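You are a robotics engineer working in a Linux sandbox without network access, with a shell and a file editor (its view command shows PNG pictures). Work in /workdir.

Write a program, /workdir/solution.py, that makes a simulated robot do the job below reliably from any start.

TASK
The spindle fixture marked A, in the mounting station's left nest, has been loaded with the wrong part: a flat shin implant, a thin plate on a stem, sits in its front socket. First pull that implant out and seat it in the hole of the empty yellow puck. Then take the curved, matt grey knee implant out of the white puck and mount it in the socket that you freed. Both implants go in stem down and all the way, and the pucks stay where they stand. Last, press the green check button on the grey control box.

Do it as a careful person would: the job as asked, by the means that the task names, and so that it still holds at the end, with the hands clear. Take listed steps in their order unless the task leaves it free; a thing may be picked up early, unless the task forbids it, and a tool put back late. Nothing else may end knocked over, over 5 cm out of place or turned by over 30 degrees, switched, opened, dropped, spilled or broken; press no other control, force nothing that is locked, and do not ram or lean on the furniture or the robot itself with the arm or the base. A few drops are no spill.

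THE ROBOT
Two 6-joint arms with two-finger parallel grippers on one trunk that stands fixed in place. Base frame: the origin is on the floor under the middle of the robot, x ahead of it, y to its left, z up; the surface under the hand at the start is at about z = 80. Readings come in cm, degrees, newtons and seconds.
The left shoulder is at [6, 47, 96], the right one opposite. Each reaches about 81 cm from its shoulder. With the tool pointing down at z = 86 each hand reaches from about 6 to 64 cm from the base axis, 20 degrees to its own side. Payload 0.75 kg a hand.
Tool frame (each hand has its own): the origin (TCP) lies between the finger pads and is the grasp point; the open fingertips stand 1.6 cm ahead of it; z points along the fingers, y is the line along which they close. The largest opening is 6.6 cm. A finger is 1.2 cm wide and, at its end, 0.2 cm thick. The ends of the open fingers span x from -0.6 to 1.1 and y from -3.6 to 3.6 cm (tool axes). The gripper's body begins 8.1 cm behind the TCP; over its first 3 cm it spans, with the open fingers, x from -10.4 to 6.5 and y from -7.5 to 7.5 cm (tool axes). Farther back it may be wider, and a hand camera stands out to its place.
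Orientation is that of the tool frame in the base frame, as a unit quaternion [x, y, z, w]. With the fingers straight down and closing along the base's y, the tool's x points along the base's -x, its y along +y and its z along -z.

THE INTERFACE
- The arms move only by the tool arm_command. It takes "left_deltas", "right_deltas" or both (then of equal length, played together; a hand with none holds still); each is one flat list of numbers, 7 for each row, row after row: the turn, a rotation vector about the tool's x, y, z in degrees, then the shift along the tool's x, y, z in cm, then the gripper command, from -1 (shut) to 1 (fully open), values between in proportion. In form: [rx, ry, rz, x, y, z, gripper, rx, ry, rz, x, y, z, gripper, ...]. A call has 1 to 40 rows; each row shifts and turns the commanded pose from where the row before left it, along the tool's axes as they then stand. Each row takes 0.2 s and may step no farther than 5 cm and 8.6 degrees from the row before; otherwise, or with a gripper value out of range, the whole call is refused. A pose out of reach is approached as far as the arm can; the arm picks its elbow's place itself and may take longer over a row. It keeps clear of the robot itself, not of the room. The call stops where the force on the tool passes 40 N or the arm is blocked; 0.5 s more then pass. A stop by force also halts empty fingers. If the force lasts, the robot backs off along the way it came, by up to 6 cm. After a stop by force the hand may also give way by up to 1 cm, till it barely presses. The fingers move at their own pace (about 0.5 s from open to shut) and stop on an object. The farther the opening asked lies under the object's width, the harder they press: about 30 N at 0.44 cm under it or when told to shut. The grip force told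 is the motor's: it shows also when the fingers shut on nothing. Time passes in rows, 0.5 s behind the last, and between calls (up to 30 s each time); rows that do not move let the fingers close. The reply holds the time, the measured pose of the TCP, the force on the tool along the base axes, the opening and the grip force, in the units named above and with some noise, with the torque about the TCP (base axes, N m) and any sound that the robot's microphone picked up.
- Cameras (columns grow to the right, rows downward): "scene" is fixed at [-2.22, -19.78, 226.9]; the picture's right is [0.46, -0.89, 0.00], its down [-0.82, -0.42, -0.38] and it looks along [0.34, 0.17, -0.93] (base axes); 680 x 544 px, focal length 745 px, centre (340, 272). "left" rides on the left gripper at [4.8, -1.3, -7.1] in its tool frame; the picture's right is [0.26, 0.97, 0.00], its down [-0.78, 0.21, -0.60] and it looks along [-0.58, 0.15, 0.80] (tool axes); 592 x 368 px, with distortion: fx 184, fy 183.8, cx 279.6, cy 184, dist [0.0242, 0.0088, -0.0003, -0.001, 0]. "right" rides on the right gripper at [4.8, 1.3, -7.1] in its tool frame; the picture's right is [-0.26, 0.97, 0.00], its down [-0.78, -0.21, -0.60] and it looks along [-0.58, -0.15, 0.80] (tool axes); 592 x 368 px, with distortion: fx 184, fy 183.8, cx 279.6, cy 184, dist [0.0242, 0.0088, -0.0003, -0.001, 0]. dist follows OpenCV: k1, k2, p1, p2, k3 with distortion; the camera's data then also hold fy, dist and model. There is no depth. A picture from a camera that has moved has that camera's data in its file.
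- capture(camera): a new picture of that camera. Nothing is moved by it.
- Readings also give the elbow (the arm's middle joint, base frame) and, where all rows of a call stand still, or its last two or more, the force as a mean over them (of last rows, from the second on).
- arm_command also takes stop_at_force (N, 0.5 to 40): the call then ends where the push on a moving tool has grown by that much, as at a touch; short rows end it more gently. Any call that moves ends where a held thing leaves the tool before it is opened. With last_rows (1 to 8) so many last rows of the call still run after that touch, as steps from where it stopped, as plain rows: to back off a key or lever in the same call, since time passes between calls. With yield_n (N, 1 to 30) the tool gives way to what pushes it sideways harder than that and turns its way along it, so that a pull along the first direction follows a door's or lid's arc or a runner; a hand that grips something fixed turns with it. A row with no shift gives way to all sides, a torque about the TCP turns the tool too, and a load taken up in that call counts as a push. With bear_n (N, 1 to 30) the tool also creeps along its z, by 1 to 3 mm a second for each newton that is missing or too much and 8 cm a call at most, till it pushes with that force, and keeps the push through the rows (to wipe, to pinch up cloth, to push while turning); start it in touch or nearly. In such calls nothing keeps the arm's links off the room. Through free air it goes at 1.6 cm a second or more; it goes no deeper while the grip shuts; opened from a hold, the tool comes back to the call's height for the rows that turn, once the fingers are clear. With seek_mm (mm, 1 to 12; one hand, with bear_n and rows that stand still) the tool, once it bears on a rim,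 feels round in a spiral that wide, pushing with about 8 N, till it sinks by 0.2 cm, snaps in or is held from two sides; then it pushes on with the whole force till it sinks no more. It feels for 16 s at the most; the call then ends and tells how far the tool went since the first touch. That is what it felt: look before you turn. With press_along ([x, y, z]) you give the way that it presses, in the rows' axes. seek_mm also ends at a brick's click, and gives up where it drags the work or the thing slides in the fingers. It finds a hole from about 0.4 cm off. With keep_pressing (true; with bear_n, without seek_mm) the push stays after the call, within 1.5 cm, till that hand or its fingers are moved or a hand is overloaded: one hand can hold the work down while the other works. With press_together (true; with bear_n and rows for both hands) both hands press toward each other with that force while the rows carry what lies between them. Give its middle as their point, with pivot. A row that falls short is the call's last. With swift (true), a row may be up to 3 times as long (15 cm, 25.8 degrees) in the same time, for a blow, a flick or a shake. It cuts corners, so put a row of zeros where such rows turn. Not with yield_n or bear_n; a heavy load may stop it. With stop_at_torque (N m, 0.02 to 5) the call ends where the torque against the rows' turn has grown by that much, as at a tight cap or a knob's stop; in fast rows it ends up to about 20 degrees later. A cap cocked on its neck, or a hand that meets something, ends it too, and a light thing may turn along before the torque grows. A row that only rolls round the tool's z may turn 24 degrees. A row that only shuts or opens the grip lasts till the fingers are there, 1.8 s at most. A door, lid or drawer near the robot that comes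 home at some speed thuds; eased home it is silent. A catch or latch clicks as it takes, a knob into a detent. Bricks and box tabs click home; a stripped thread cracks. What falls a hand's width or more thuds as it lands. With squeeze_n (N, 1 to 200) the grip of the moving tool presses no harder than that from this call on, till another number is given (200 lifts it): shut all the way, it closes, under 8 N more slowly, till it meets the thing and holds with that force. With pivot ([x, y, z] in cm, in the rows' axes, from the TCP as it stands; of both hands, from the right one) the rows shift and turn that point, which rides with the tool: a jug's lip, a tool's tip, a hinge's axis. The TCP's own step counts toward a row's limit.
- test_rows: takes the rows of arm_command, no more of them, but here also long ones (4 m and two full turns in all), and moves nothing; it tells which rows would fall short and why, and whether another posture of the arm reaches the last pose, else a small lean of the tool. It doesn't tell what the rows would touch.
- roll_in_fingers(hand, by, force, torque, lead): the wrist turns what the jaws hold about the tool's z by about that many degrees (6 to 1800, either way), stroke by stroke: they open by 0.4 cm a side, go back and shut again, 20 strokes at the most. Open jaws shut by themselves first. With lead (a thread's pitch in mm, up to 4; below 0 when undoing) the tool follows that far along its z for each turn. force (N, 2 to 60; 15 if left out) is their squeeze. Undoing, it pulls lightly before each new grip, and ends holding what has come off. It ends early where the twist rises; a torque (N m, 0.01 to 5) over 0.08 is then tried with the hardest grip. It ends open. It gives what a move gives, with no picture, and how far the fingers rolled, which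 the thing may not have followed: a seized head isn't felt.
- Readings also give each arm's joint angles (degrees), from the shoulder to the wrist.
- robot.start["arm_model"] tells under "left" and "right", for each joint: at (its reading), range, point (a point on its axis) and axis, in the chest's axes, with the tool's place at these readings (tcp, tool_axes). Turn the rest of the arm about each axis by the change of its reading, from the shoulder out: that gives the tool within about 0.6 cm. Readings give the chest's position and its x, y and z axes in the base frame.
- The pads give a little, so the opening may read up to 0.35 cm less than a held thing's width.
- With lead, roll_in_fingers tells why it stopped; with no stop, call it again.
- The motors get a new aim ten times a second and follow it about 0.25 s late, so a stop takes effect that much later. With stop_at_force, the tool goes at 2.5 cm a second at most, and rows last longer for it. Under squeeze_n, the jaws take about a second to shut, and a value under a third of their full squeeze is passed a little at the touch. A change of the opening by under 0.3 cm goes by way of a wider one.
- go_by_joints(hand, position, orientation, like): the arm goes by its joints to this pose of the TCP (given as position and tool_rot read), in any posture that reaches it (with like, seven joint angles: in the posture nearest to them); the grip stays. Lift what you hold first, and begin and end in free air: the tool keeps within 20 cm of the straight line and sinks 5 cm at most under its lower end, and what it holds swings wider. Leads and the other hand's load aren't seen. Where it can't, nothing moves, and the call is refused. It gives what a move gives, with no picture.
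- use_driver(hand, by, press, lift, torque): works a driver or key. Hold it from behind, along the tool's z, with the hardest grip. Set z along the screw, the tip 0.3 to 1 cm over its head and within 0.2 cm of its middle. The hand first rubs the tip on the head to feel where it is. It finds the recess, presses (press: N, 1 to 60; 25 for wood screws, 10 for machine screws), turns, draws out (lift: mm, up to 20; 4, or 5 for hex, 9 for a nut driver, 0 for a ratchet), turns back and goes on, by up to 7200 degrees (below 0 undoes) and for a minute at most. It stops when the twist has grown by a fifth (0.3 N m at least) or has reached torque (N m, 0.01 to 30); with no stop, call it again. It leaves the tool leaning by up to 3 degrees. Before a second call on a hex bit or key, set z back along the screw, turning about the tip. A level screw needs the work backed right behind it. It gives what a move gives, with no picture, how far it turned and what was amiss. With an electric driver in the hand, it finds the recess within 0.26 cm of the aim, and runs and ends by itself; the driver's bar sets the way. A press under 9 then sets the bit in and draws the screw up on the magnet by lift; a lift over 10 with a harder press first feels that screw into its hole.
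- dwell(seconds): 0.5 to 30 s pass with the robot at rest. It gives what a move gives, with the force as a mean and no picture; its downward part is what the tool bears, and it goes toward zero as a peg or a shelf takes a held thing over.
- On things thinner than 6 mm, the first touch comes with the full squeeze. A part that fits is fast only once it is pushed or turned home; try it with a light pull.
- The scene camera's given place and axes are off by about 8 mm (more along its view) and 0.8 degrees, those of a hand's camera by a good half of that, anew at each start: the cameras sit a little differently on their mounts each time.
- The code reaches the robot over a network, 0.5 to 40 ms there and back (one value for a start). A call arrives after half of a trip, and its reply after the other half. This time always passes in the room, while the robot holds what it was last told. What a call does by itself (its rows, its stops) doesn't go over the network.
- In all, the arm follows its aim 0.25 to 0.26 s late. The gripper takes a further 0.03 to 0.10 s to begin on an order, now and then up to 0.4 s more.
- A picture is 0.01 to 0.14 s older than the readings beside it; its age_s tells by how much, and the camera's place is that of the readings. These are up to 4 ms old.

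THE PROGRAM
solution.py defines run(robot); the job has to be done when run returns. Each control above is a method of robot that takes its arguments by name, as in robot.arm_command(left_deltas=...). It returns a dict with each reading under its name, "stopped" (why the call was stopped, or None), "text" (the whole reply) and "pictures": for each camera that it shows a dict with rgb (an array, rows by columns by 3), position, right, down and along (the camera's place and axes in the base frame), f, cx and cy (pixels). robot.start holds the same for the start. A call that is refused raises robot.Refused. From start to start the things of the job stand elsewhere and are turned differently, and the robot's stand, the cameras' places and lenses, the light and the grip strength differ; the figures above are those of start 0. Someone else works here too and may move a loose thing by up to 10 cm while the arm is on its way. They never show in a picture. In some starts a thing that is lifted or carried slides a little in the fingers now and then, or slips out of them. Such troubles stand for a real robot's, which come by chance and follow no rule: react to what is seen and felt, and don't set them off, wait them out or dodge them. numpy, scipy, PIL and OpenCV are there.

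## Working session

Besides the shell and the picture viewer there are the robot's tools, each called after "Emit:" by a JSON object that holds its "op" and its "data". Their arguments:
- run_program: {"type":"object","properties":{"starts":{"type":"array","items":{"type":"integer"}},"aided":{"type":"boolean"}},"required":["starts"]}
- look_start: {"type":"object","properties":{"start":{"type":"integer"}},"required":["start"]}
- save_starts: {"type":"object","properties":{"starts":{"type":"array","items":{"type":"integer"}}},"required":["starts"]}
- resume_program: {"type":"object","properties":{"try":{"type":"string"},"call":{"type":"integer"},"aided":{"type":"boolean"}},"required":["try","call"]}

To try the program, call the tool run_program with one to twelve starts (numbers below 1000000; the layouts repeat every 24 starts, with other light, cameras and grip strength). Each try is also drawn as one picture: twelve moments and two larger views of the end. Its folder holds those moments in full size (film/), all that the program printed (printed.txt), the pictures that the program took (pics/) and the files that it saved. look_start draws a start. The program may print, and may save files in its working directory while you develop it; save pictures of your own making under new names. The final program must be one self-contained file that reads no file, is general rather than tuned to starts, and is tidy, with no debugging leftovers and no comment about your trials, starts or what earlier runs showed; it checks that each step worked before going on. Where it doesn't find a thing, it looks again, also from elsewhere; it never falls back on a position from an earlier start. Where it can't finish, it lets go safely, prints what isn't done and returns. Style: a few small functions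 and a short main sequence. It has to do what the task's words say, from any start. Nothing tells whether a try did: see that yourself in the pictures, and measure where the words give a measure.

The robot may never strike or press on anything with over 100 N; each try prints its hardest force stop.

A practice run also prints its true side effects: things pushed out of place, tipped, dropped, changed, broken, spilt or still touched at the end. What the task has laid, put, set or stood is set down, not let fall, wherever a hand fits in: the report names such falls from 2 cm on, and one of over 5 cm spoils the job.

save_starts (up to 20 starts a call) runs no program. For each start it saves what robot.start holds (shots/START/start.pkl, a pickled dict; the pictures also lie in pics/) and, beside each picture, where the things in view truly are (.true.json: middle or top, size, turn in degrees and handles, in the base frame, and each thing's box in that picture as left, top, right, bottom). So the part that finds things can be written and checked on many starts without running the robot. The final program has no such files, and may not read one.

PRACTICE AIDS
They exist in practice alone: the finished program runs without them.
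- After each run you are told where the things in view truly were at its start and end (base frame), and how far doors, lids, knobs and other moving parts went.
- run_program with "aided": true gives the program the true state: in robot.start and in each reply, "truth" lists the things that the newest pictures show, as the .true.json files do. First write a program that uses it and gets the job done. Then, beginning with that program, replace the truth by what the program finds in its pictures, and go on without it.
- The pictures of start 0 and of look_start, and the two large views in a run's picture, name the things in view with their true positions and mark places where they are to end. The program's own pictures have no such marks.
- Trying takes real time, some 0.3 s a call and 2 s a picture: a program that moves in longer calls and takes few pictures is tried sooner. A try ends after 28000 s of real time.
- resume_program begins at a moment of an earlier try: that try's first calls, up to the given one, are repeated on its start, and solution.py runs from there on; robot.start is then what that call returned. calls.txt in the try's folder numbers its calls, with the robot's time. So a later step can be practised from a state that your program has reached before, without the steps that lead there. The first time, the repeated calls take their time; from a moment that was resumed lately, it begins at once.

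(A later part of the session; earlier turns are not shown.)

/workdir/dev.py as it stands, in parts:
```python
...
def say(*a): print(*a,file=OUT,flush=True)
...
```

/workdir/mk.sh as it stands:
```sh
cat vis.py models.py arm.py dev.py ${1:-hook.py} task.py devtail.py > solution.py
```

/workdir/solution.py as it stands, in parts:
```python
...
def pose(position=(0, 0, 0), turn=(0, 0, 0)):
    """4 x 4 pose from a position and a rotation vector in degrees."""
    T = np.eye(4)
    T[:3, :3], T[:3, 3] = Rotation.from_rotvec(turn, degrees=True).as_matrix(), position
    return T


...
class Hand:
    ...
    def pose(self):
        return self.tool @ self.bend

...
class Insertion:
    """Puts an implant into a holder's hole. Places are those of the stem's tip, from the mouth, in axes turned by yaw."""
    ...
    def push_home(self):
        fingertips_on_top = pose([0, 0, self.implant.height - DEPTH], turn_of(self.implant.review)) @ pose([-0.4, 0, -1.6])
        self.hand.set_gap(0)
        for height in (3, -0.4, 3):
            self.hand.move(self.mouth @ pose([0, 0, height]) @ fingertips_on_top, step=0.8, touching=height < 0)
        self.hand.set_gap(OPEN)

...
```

Emit:
{"op": "run_program", "data": {"starts": [40,41]}}

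```text
start 40: the program ran to its end; ended at 257 s after 148 calls; force stops 0; side effects: none; picture: runs/037_start40/film.png
truly, at the start (base frame, cm): flat shin implant middle [69.4, -19.0, 105.6], turned -90.0 degrees; yellow puck socket top [43.1, -23.4, 82.0], turned -32.0 degrees; matt knee implant middle [44.0, -11.0, 85.9], turned -90.0 degrees; fixture A socket 1 top [69.5, -19.0, 103.0], turned -90.0 degrees; check button middle [61.7, 35.0, 86.8], slid to -0.0 (shut 0.0, open 0.5); emergency stop button middle [62.7, 52.8, 88.7], slid to 0.0 (shut 0.0, open 0.9); nest selector switch middle [62.0, 46.5, 87.1], turned to -40.0 degrees (shut -40.0, open 40.0); turn button middle [61.7, 40.5, 86.8], slid to -0.0 (shut 0.0, open 0.5); carrier puck middle [43.1, -23.4, 82.3], turned -32.0 degrees
truly, at the end (base frame, cm): flat shin implant middle [43.1, -23.4, 84.6], turned -96.0 degrees; matt knee implant middle [69.4, -19.0, 106.9], turned -80.0 degrees; fixture A socket 1 top [69.5, -19.0, 103.0], turned -90.0 degrees; check button middle [61.7, 35.0, 86.8], slid to -0.0 (shut 0.0, open 0.5); emergency stop button middle [62.7, 52.8, 88.7], slid to 0.0 (shut 0.0, open 0.9); nest selector switch middle [62.0, 46.5, 87.1], turned to -40.0 degrees (shut -40.0, open 40.0); turn button middle [61.7, 40.5, 86.8], slid to -0.0 (shut 0.0, open 0.5)
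truly, parts that move: check button slides from 0 (shut) to 5 (open) mm: -0 at the start, -0 to 5 on the way, -0 at the end; emergency stop button slides from 0 (shut) to 9 (open) mm: 0 at the start, 0 to 0 on the way, 0 at the end; nest selector switch turns from -40 (shut) to 40 (open) degrees: -40 at the start, -40 to -40 on the way, -40 at the end; turn button slides from 0 (shut) to 5 (open) mm: -0 at the start, -0 to -0 on the way, -0 at the end; left turning nest turns from 0 (shut) to 360 (open) degrees: -0 at the start, -0.1 to -0 on the way, -0.1 at the end; right turning nest turns from 0 (shut) to 360 (open) degrees: 0 at the start, 0 to 0 on the way, 0 at the end; hold-down plate slides from 0 (shut) to 80 (open) mm: -0 at the start, -0 to -0 on the way, -0 at the end; middle table drawer slides from 0 (shut) to 380 (open) mm: 0 at the start, 0 to 0 on the way, 0 at the end

start 41: the program ran to its end; ended at 163 s after 103 calls; force stops 0; side effects: none; picture: runs/037_start41/film.png
truly, at the start (base frame, cm): flat shin implant middle [69.4, -19.0, 105.6], turned -90.0 degrees; yellow puck socket top [44.3, -35.7, 82.0], turned -154.0 degrees; matt knee implant middle [44.0, -11.0, 85.9], turned -90.0 degrees; check button middle [61.7, 35.0, 86.8], slid to -0.0 (shut 0.0, open 0.5); carrier puck middle [44.3, -35.7, 82.3], turned -154.0 degrees; emergency stop button middle [62.7, 52.8, 88.7], slid to 0.0 (shut 0.0, open 0.9); nest selector switch middle [62.0, 46.5, 87.1], turned to -40.0 degrees (shut -40.0, open 40.0); turn button middle [61.7, 40.5, 86.8], slid to -0.0 (shut 0.0, open 0.5)
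truly, at the end (base frame, cm): flat shin implant middle [44.5, -35.6, 84.6], turned -118.0 degrees; matt knee implant middle [69.4, -19.0, 106.9], turned -80.0 degrees; fixture A socket 1 top [69.5, -19.0, 103.0], turned -90.0 degrees; check button middle [61.7, 35.0, 86.8], slid to -0.0 (shut 0.0, open 0.5); carrier puck middle [44.6, -35.8, 82.3], turned -154.0 degrees; emergency stop button middle [62.7, 52.8, 88.7], slid to 0.0 (shut 0.0, open 0.9); nest selector switch middle [62.0, 46.5, 87.1], turned to -40.0 degrees (shut -40.0, open 40.0); turn button middle [61.7, 40.5, 86.8], slid to -0.0 (shut 0.0, open 0.5)
truly, parts that move: check button slides from 0 (shut) to 5 (open) mm: -0 at the start, -0 to 5 on the way, -0 at the end; emergency stop button slides from 0 (shut) to 9 (open) mm: 0 at the start, 0 to 0 on the way, 0 at the end; nest selector switch turns from -40 (shut) to 40 (open) degrees: -40 at the start, -40 to -40 on the way, -40 at the end; turn button slides from 0 (shut) to 5 (open) mm: -0 at the start, -0 to -0 on the way, -0 at the end; left turning nest turns from 0 (shut) to 360 (open) degrees: -0 at the start, -0 to -0 on the way, -0 at the end; right turning nest turns from 0 (shut) to 360 (open) degrees: 0 at the start, 0 to 0 on the way, 0 at the end; middle table drawer slides from 0 (shut) to 380 (open) mm: 0 at the start, 0 to 0 on the way, 0 at the end; hold-down plate slides from 0 (shut) to 80 (open) mm: -0 at the start, -0 to -0 on the way, -0 at the end
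```

View /workdir/runs/037_start40/film.png

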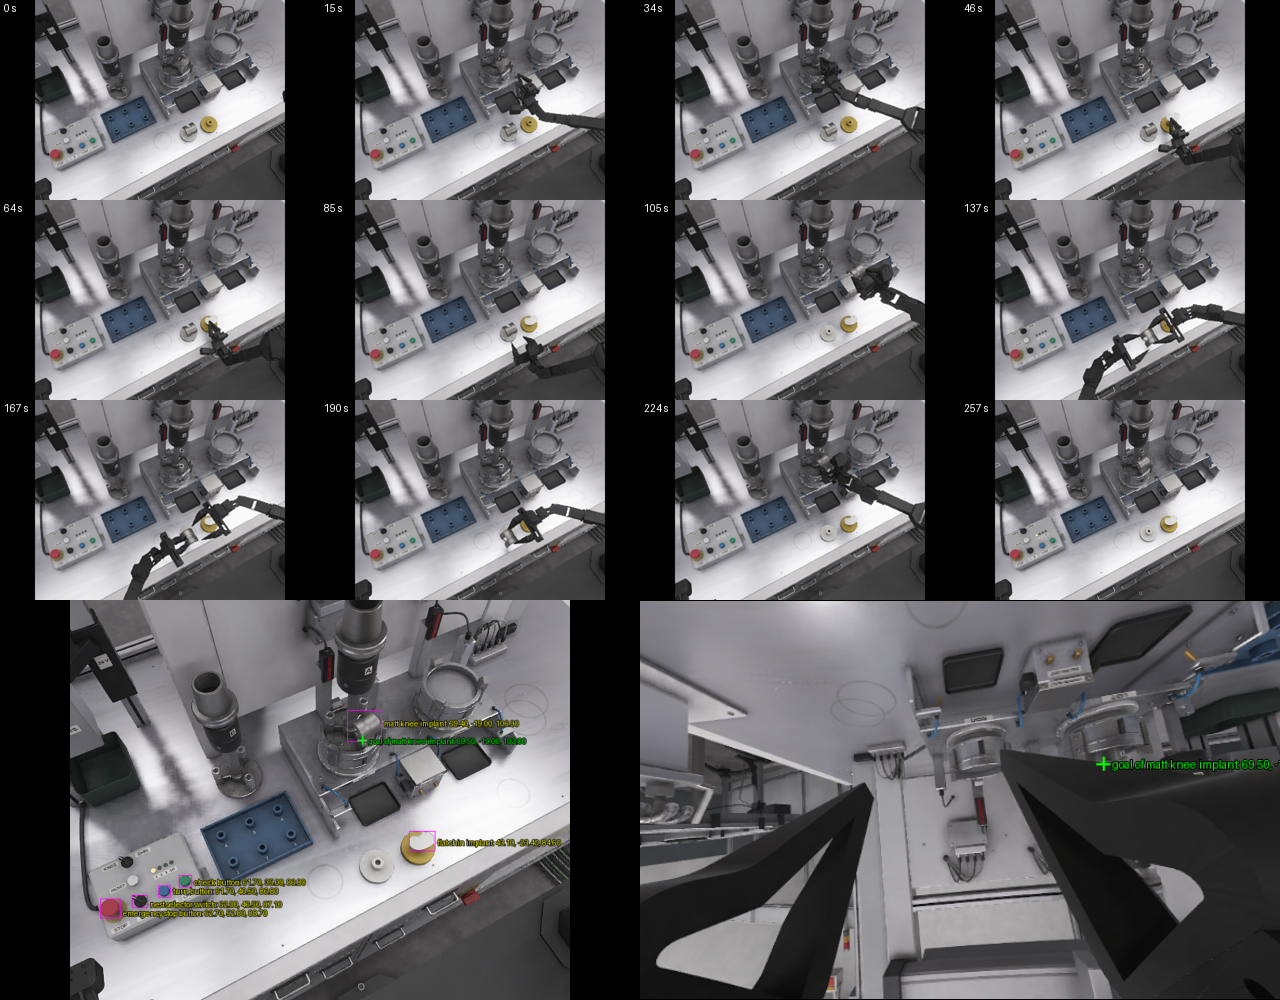

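```bash
cd /workdir && cp solution.py sol_final_v1.py && cat > hook_moved.py <<'E'
def hook(job, steps):
    k=int(abs(job.yellow.pose[1,3])*100)%4
    dy=[(5,-8),(-3,-9),(7,3),(0,-5)][k]; dw=[(-3,8),(4,6),(0,4),(-5,5)][k]
    say('INDUCED offsets',dy,dw)
    job.yellow.pose=pose([*dy,0])@job.yellow.pose
    job.white.pose=pose([*dw,0])@job.white.pose
    job.panel.pose=pose([*dw,0])@job.panel.pose
    check=Insertion.check
    def pushed(self):
        check(self); self.push_home(); check(self)
    Insertion.check=pushed
    return steps
E
sh mk.sh hook_moved.py && python -c "import solution"; rm -f dev.txt
```

```text
(no output)
```

Emit:
{"op": "run_program", "data": {"starts": [0,2,5,6], "aided": true}}

```text
start 0: the program ran to its end; ended at 243 s after 144 calls; force stops 0; side effects: none; picture: runs/038_start0/film.png
truly, at the start (base frame, cm): flat shin implant middle [69.4, -19.0, 105.6], turned -90.0 degrees; yellow puck socket top [42.9, -35.6, 82.0], turned 23.0 degrees; matt knee implant middle [44.0, -11.0, 85.9], turned -90.0 degrees; fixture A socket 1 top [69.5, -19.0, 103.0], turned -90.0 degrees; check button middle [61.7, 35.0, 86.8], slid to -0.0 (shut 0.0, open 0.5); carrier puck middle [42.9, -35.6, 82.3], turned 23.0 degrees; emergency stop button middle [62.7, 52.8, 88.7], slid to 0.0 (shut 0.0, open 0.9); nest selector switch middle [62.0, 46.5, 87.1], turned to -40.0 degrees (shut -40.0, open 40.0); turn button middle [61.7, 40.5, 86.8], slid to -0.0 (shut 0.0, open 0.5)
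truly, at the end (base frame, cm): flat shin implant middle [43.0, -35.9, 84.6], turned -120.0 degrees; matt knee implant middle [69.4, -19.0, 106.9], turned -78.0 degrees; fixture A socket 1 top [69.5, -19.0, 103.0], turned -90.0 degrees; check button middle [61.7, 35.0, 86.8], slid to -0.0 (shut 0.0, open 0.5); carrier puck middle [43.1, -35.9, 82.3], turned 24.0 degrees; emergency stop button middle [62.7, 52.8, 88.7], slid to 0.0 (shut 0.0, open 0.9); nest selector switch middle [62.0, 46.5, 87.1], turned to -40.0 degrees (shut -40.0, open 40.0); turn button middle [61.7, 40.5, 86.8], slid to -0.0 (shut 0.0, open 0.5)
truly, parts that move: check button slides from 0 (shut) to 5 (open) mm: -0 at the start, -0 to 5 on the way, -0 at the end; emergency stop button slides from 0 (shut) to 9 (open) mm: 0 at the start, 0 to 0 on the way, 0 at the end; nest selector switch turns from -40 (shut) to 40 (open) degrees: -40 at the start, -40 to -40 on the way, -40 at the end; turn button slides from 0 (shut) to 5 (open) mm: -0 at the start, -0 to -0 on the way, -0 at the end; left turning nest turns from 0 (shut) to 360 (open) degrees: -0 at the start, -0 to -0 on the way, -0 at the end; right turning nest turns from 0 (shut) to 360 (open) degrees: 0 at the start, 0 to 0 on the way, 0 at the end; hold-down plate slides from 0 (shut) to 80 (open) mm: -0 at the start, -0 to -0 on the way, -0 at the end; middle table drawer slides from 0 (shut) to 380 (open) mm: 0 at the start, 0 to 0 on the way, 0 at the end

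start 2: the program ran to its end; ended at 239 s after 142 calls; force stops 0; side effects: none; picture: runs/038_start2/film.png
truly, at the start (base frame, cm): flat shin implant middle [69.4, -19.0, 105.6], turned -90.0 degrees; yellow puck socket top [40.8, -34.3, 82.0], turned -157.0 degrees; matt knee implant middle [44.0, -11.0, 85.9], turned -90.0 degrees; check button middle [61.7, 35.0, 86.8], slid to -0.0 (shut 0.0, open 0.5); carrier puck middle [40.8, -34.3, 82.3], turned -157.0 degrees; emergency stop button middle [62.7, 52.8, 88.7], slid to 0.0 (shut 0.0, open 0.9); nest selector switch middle [62.0, 46.5, 87.1], turned to -40.0 degrees (shut -40.0, open 40.0); turn button middle [61.7, 40.5, 86.8], slid to -0.0 (shut 0.0, open 0.5)
truly, at the end (base frame, cm): flat shin implant middle [41.0, -34.3, 84.6], turned -127.0 degrees; yellow puck socket top [41.0, -34.3, 82.0], turned -157.0 degrees; matt knee implant middle [69.4, -19.0, 106.9], turned -81.0 degrees; check button middle [61.7, 35.0, 86.8], slid to -0.0 (shut 0.0, open 0.5); carrier puck middle [41.0, -34.3, 82.3], turned -157.0 degrees; emergency stop button middle [62.7, 52.8, 88.7], slid to 0.0 (shut 0.0, open 0.9); nest selector switch middle [62.0, 46.5, 87.1], turned to -40.0 degrees (shut -40.0, open 40.0); turn button middle [61.7, 40.5, 86.8], slid to -0.0 (shut 0.0, open 0.5)
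truly, parts that move: check button slides from 0 (shut) to 5 (open) mm: -0 at the start, -0 to 5 on the way, -0 at the end; emergency stop button slides from 0 (shut) to 9 (open) mm: 0 at the start, 0 to 0 on the way, 0 at the end; nest selector switch turns from -40 (shut) to 40 (open) degrees: -40 at the start, -40 to -40 on the way, -40 at the end; turn button slides from 0 (shut) to 5 (open) mm: -0 at the start, -0 to -0 on the way, -0 at the end; left turning nest turns from 0 (shut) to 360 (open) degrees: -0 at the start, -0 to -0 on the way, -0 at the end; right turning nest turns from 0 (shut) to 360 (open) degrees: 0 at the start, 0 to 0 on the way, 0 at the end; hold-down plate slides from 0 (shut) to 80 (open) mm: -0 at the start, -0 to -0 on the way, -0 at the end; middle table drawer slides from 0 (shut) to 380 (open) mm: 0 at the start, 0 to 0 on the way, 0 at the end

start 5: the program ran to its end; ended at 239 s after 141 calls; force stops 0; side effects: none; picture: runs/038_start5/film.png
truly, at the start (base frame, cm): flat shin implant middle [69.4, -19.0, 105.6], turned -90.0 degrees; yellow puck socket top [40.0, -29.8, 82.0], turned -79.0 degrees; matt knee implant middle [44.0, -11.0, 85.9], turned -90.0 degrees; check button middle [61.7, 35.0, 86.8], slid to -0.0 (shut 0.0, open 0.5); carrier puck middle [40.0, -29.8, 82.3], turned -79.0 degrees; emergency stop button middle [62.7, 52.8, 88.7], slid to 0.0 (shut 0.0, open 0.9); nest selector switch middle [62.0, 46.5, 87.1], turned to -40.0 degrees (shut -40.0, open 40.0); turn button middle [61.7, 40.5, 86.8], slid to -0.0 (shut 0.0, open 0.5)
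truly, at the end (base frame, cm): flat shin implant middle [40.2, -30.2, 84.6], turned -120.0 degrees; matt knee implant middle [69.4, -19.0, 106.9], turned -81.0 degrees; check button middle [61.7, 35.0, 86.8], slid to -0.0 (shut 0.0, open 0.5); emergency stop button middle [62.7, 52.8, 88.7], slid to 0.0 (shut 0.0, open 0.9); nest selector switch middle [62.0, 46.5, 87.1], turned to -40.0 degrees (shut -40.0, open 40.0); carrier puck middle [40.2, -30.2, 82.3], turned -79.0 degrees; turn button middle [61.7, 40.5, 86.8], slid to -0.0 (shut 0.0, open 0.5)
truly, parts that move: check button slides from 0 (shut) to 5 (open) mm: -0 at the start, -0 to 5 on the way, -0 at the end; emergency stop button slides from 0 (shut) to 9 (open) mm: 0 at the start, 0 to 0 on the way, 0 at the end; nest selector switch turns from -40 (shut) to 40 (open) degrees: -40 at the start, -40 to -40 on the way, -40 at the end; turn button slides from 0 (shut) to 5 (open) mm: -0 at the start, -0 to -0 on the way, -0 at the end; left turning nest turns from 0 (shut) to 360 (open) degrees: -0 at the start, -0.1 to -0 on the way, -0.1 at the end; right turning nest turns from 0 (shut) to 360 (open) degrees: 0 at the start, 0 to 0 on the way, 0 at the end; middle table drawer slides from 0 (shut) to 380 (open) mm: 0 at the start, 0 to 0 on the way, 0 at the end; hold-down plate slides from 0 (shut) to 80 (open) mm: -0 at the start, -0 to -0 on the way, -0 at the end

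start 6: the program ran to its end; ended at 267 s after 157 calls; force stops 0; side effects: none; picture: runs/038_start6/film.png
truly, at the start (base frame, cm): flat shin implant middle [69.4, -19.0, 105.6], turned -90.0 degrees; yellow puck socket top [46.7, -26.2, 82.0], turned -59.0 degrees; matt knee implant middle [44.0, -11.0, 85.9], turned -90.0 degrees; check button middle [61.7, 35.0, 86.8], slid to -0.0 (shut 0.0, open 0.5); emergency stop button middle [62.7, 52.8, 88.7], slid to 0.0 (shut 0.0, open 0.9); nest selector switch middle [62.0, 46.5, 87.1], turned to -40.0 degrees (shut -40.0, open 40.0); turn button middle [61.7, 40.5, 86.8], slid to -0.0 (shut 0.0, open 0.5); carrier puck middle [46.7, -26.2, 82.3], turned -59.0 degrees
truly, at the end (base frame, cm): flat shin implant middle [47.2, -25.8, 84.6], turned -112.0 degrees; matt knee implant middle [69.4, -19.0, 106.9], turned -80.0 degrees; check button middle [61.7, 35.0, 86.8], slid to -0.0 (shut 0.0, open 0.5); emergency stop button middle [62.7, 52.8, 88.7], slid to 0.0 (shut 0.0, open 0.9); nest selector switch middle [62.0, 46.5, 87.1], turned to -40.0 degrees (shut -40.0, open 40.0); turn button middle [61.7, 40.5, 86.8], slid to -0.0 (shut 0.0, open 0.5)
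truly, parts that move: check button slides from 0 (shut) to 5 (open) mm: -0 at the start, -0 to 5 on the way, -0 at the end; emergency stop button slides from 0 (shut) to 9 (open) mm: 0 at the start, 0 to 0 on the way, 0 at the end; nest selector switch turns from -40 (shut) to 40 (open) degrees: -40 at the start, -40 to -40 on the way, -40 at the end; turn button slides from 0 (shut) to 5 (open) mm: -0 at the start, -0 to -0 on the way, -0 at the end; left turning nest turns from 0 (shut) to 360 (open) degrees: -0 at the start, -0 to -0 on the way, -0 at the end; right turning nest turns from 0 (shut) to 360 (open) degrees: 0 at the start, 0 to 0 on the way, 0 at the end; middle table drawer slides from 0 (shut) to 380 (open) mm: 0 at the start, 0 to 0 on the way, 0 at the end; hold-down plate slides from 0 (shut) to 80 (open) mm: -0 at the start, -0 to -0 on the way, -0 at the end
```

```bash
cd /workdir && for s in 0 2 5 6; do echo == $s; grep -E "INDUCED|LOST|^spot|^SEEN|push home|!!|UNFIN|REGRIP|SLID" runs/038_start$s/dev.txt | cut -c1-150 | sed 's/  */ /g' | tail -n +5; done
```

```text
== 0
INDUCED offsets (-3, -9) (4, 6)
LOST the yellow puck is not to be seen
spot yellow puck [ 42.44 -35.24 85.13] 0.86
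SEEN shin implant [ 0.03 0.06 1.02 -0.35 0.03 1.54] 0.74
SEEN shin implant [ 0.03 0.05 -0.16 0.09 3.16 -6.08] 0.69
push home 3 # 56 t 89.2 [ 41.2 -34.2 90.8] F [ 7 11 -9] gap 0.0 q [ 47 10 132 -86 57 43]
push home -0.4 # 57 t 91.4 [ 41.3 -34.2 87.9] F [-1 -1 11] gap 0.0 q [ 47 16 133 -90 57 50]
push home 3 # 58 t 93.4 [ 41.2 -34.1 90.9] F [ 0 -1 -11] gap 0.0 q [ 47 10 132 -85 57 42]
SEEN shin implant [-0.07 0. -0.02 -0.1 1.77 -5.7 ] 0.67
LOST the white puck is not to be seen
spot white puck [ 43.85 -10.98 84.14] 0.88
SEEN knee implant [ 0.04 -0.05 -0.01 0.39 2.69 -2.13] 0.69
SEEN knee implant [ 0.06 -0.04 0.1 -0.01 -0.8 0.82] 0.84
push home 3 # 118 t 197.6 [ 67.2 -17.8 114.6] F [-21 -13 -8] gap 0.0 q [ 31 30 56 -40 29 36]
push home -0.4 # 119 t 199.6 [ 67.5 -17.9 112.1] F [10 9 11] gap 0.0 q [ 31 30 62 -49 25 45]
push home 3 # 120 t 201.1 [ 67.4 -18. 114.7] F [-21 -13 -8] gap 0.0 q [ 31 30 55 -39 30 34]
SEEN knee implant [ 0.01 0.04 0.1 0.49 -0.28 1.2 ] 0.83
LOST the control box is not to be seen
spot control box [61.82 35.36 86.91] 0.91
 !! 142 arm_command ['heard: click']
== 2
INDUCED offsets (5, -8) (-3, 8)
LOST the yellow puck is not to be seen
spot yellow puck [ 40.62 -34.11 84.92] 0.85
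SEEN shin implant [ 0.05 -0.08 0.7 0.07 1.26 1.57] 0.74
SEEN shin implant [-0.03 0.04 -0.15 -0.4 3.67 -9.92] 0.69
push home 3 # 56 t 87.4 [ 38.9 -33.7 90.9] F [ 7 13 -7] gap 0.01 q [ 51 8 135 -75 58 45]
push home -0.4 # 57 t 89.6 [ 39.1 -33.8 87.9] F [ 0 2 15] gap 0.01 q [ 50 14 136 -80 56 54]
push home 3 # 58 t 91.5 [ 39. -33.9 90.8] F [ 0 -2 -12] gap 0.01 q [ 50 8 135 -75 57 45]
SEEN shin implant [ 0.06 0.04 -0.16 1.34 2.43 -4.01] 0.6
LOST the white puck is not to be seen
spot white puck [ 43.78 -10.94 84.01] 0.93
SEEN knee implant [-0.02 0.04 -0.03 0.83 1.74 -2.81] 0.75
SEEN knee implant [ 0.02 0.03 0.1 0.38 -0.71 -0.6 ] 0.85
push home 3 # 116 t 194.9 [ 67.2 -20. 114.7] F [-22 -12 -8] gap 0.0 q [ 29 27 61 -35 27 39]
push home -0.4 # 117 t 196.9 [ 67.2 -19.9 113. ] F [14 11 16] gap 0.0 q [ 29 26 66 -43 22 48]
push home 3 # 118 t 198.2 [ 67.2 -19.9 114.6] F [-22 -14 -9] gap 0.0 q [ 29 27 60 -33 28 37]
SEEN knee implant [ 0.05 -0.01 0.08 0.24 -0.43 -1.23] 0.83
LOST the control box is not to be seen
spot control box [61.89 34.67 87.18] 0.9
 !! 140 arm_command ['heard: click']
== 5
INDUCED offsets (-3, -9) (4, 6)
LOST the yellow puck is not to be seen
spot yellow puck [ 40.36 -29.84 84.04] 0.8
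SEEN shin implant [ 0.08 0.01 0.97 0.63 -0.27 0.98] 0.67
SEEN shin implant [-0.07 -0.04 -0.17 -0.68 3.76 -3.8 ] 0.62
push home 3 # 57 t 90.3 [ 38.9 -28.5 90.9] F [ 6 13 -6] gap 0.0 q [ 56 14 125 -74 65 41]
push home -0.4 # 58 t 92.5 [ 39.3 -28.6 87.9] F [ 0 4 14] gap 0.0 q [ 56 19 126 -79 65 48]
push home 3 # 59 t 94.4 [ 39.1 -28.7 90.9] F [ 1 -2 -10] gap 0.0 q [ 56 14 126 -75 65 42]
SEEN shin implant [ 0.08 0.02 -0.05 0.45 1.61 -2.59] 0.6
LOST the white puck is not to be seen
spot white puck [ 44.35 -10.89 83.97] 0.93
SEEN knee implant [ 0.06 -0.01 0.05 0.14 2.66 -2.51] 0.75
SEEN knee implant [-0.05 -0.03 0.07 -0.19 -0.2 -0.27] 0.81
push home 3 # 115 t 193.8 [ 68.1 -18.2 114.7] F [-23 -13 -9] gap 0.0 q [ 30 31 54 -38 31 35]
push home -0.4 # 116 t 196.0 [ 68.1 -18.5 112. ] F [21 15 5] gap 0.0 q [ 30 30 60 -46 27 44]
push home 3 # 117 t 197.9 [ 68.1 -18.5 114.6] F [-13 -7 -3] gap 0.0 q [ 30 31 53 -38 32 35]
SEEN knee implant [ 0.08 -0.02 0.09 0.03 -0.88 -0.97] 0.82
LOST the control box is not to be seen
spot control box [62.12 34.57 86.91] 0.91
 !! 139 arm_command ['heard: click']
== 6
INDUCED offsets (-3, -9) (4, 6)
LOST the yellow puck is not to be seen
spot yellow puck [ 47.09 -26.59 84.97] 0.88
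SEEN shin implant [ 0.06 -0.04 0.94 1.28 -1.05 -2.09] 0.69
SEEN shin implant [-0.07 -0.04 -0.05 -1.06 1.93 0.64] 0.74
push home 3 # 71 t 114.2 [ 47.1 -24.8 91.1] F [ 8 10 -5] gap 0.01 q [ 50 24 107 -74 66 35]
push home -0.4 # 72 t 116.4 [ 47.3 -25. 88.2] F [ 0 2 10] gap 0.01 q [ 49 28 108 -76 65 40]
push home 3 # 73 t 118.3 [ 47.2 -25. 91.1] F [ 0 -2 -8] gap 0.01 q [ 50 24 107 -74 66 35]
SEEN shin implant [-0.02 0.05 -0.19 -0.03 3.36 0.59] 0.74
LOST the white puck is not to be seen
spot white puck [ 44.59 -10.7 85.25] 0.83
SEEN knee implant [ 0.04 0.05 0.1 0.67 -1.12 -0.77] 0.9
SEEN knee implant [ 0.01 0.02 -0.08 0.06 3.19 -0.81] 0.83
push home 3 # 131 t 221.9 [ 68.8 -19.1 114. ] F [-21 -13 -8] gap 0.02 q [ 29 32 54 -40 33 42]
push home -0.4 # 132 t 223.7 [ 69.2 -19.4 111.5] F [11 7 11] gap 0.02 q [ 29 32 59 -47 28 50]
push home 3 # 133 t 225.5 [ 69.1 -19.2 114.4] F [-21 -13 -8] gap 0.02 q [ 29 32 52 -39 33 40]
SEEN knee implant [ 0.01 0.02 -0.07 -0.07 2.98 -0.42] 0.83
LOST the control box is not to be seen
spot control box [61.95 35.54 88. ] 0.93
 !! 155 arm_command ['heard: click']
```

```bash
cd /workdir && sh mk.sh && python -c "import solution"; rm -f dev.txt
```

```text
(no output)
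```

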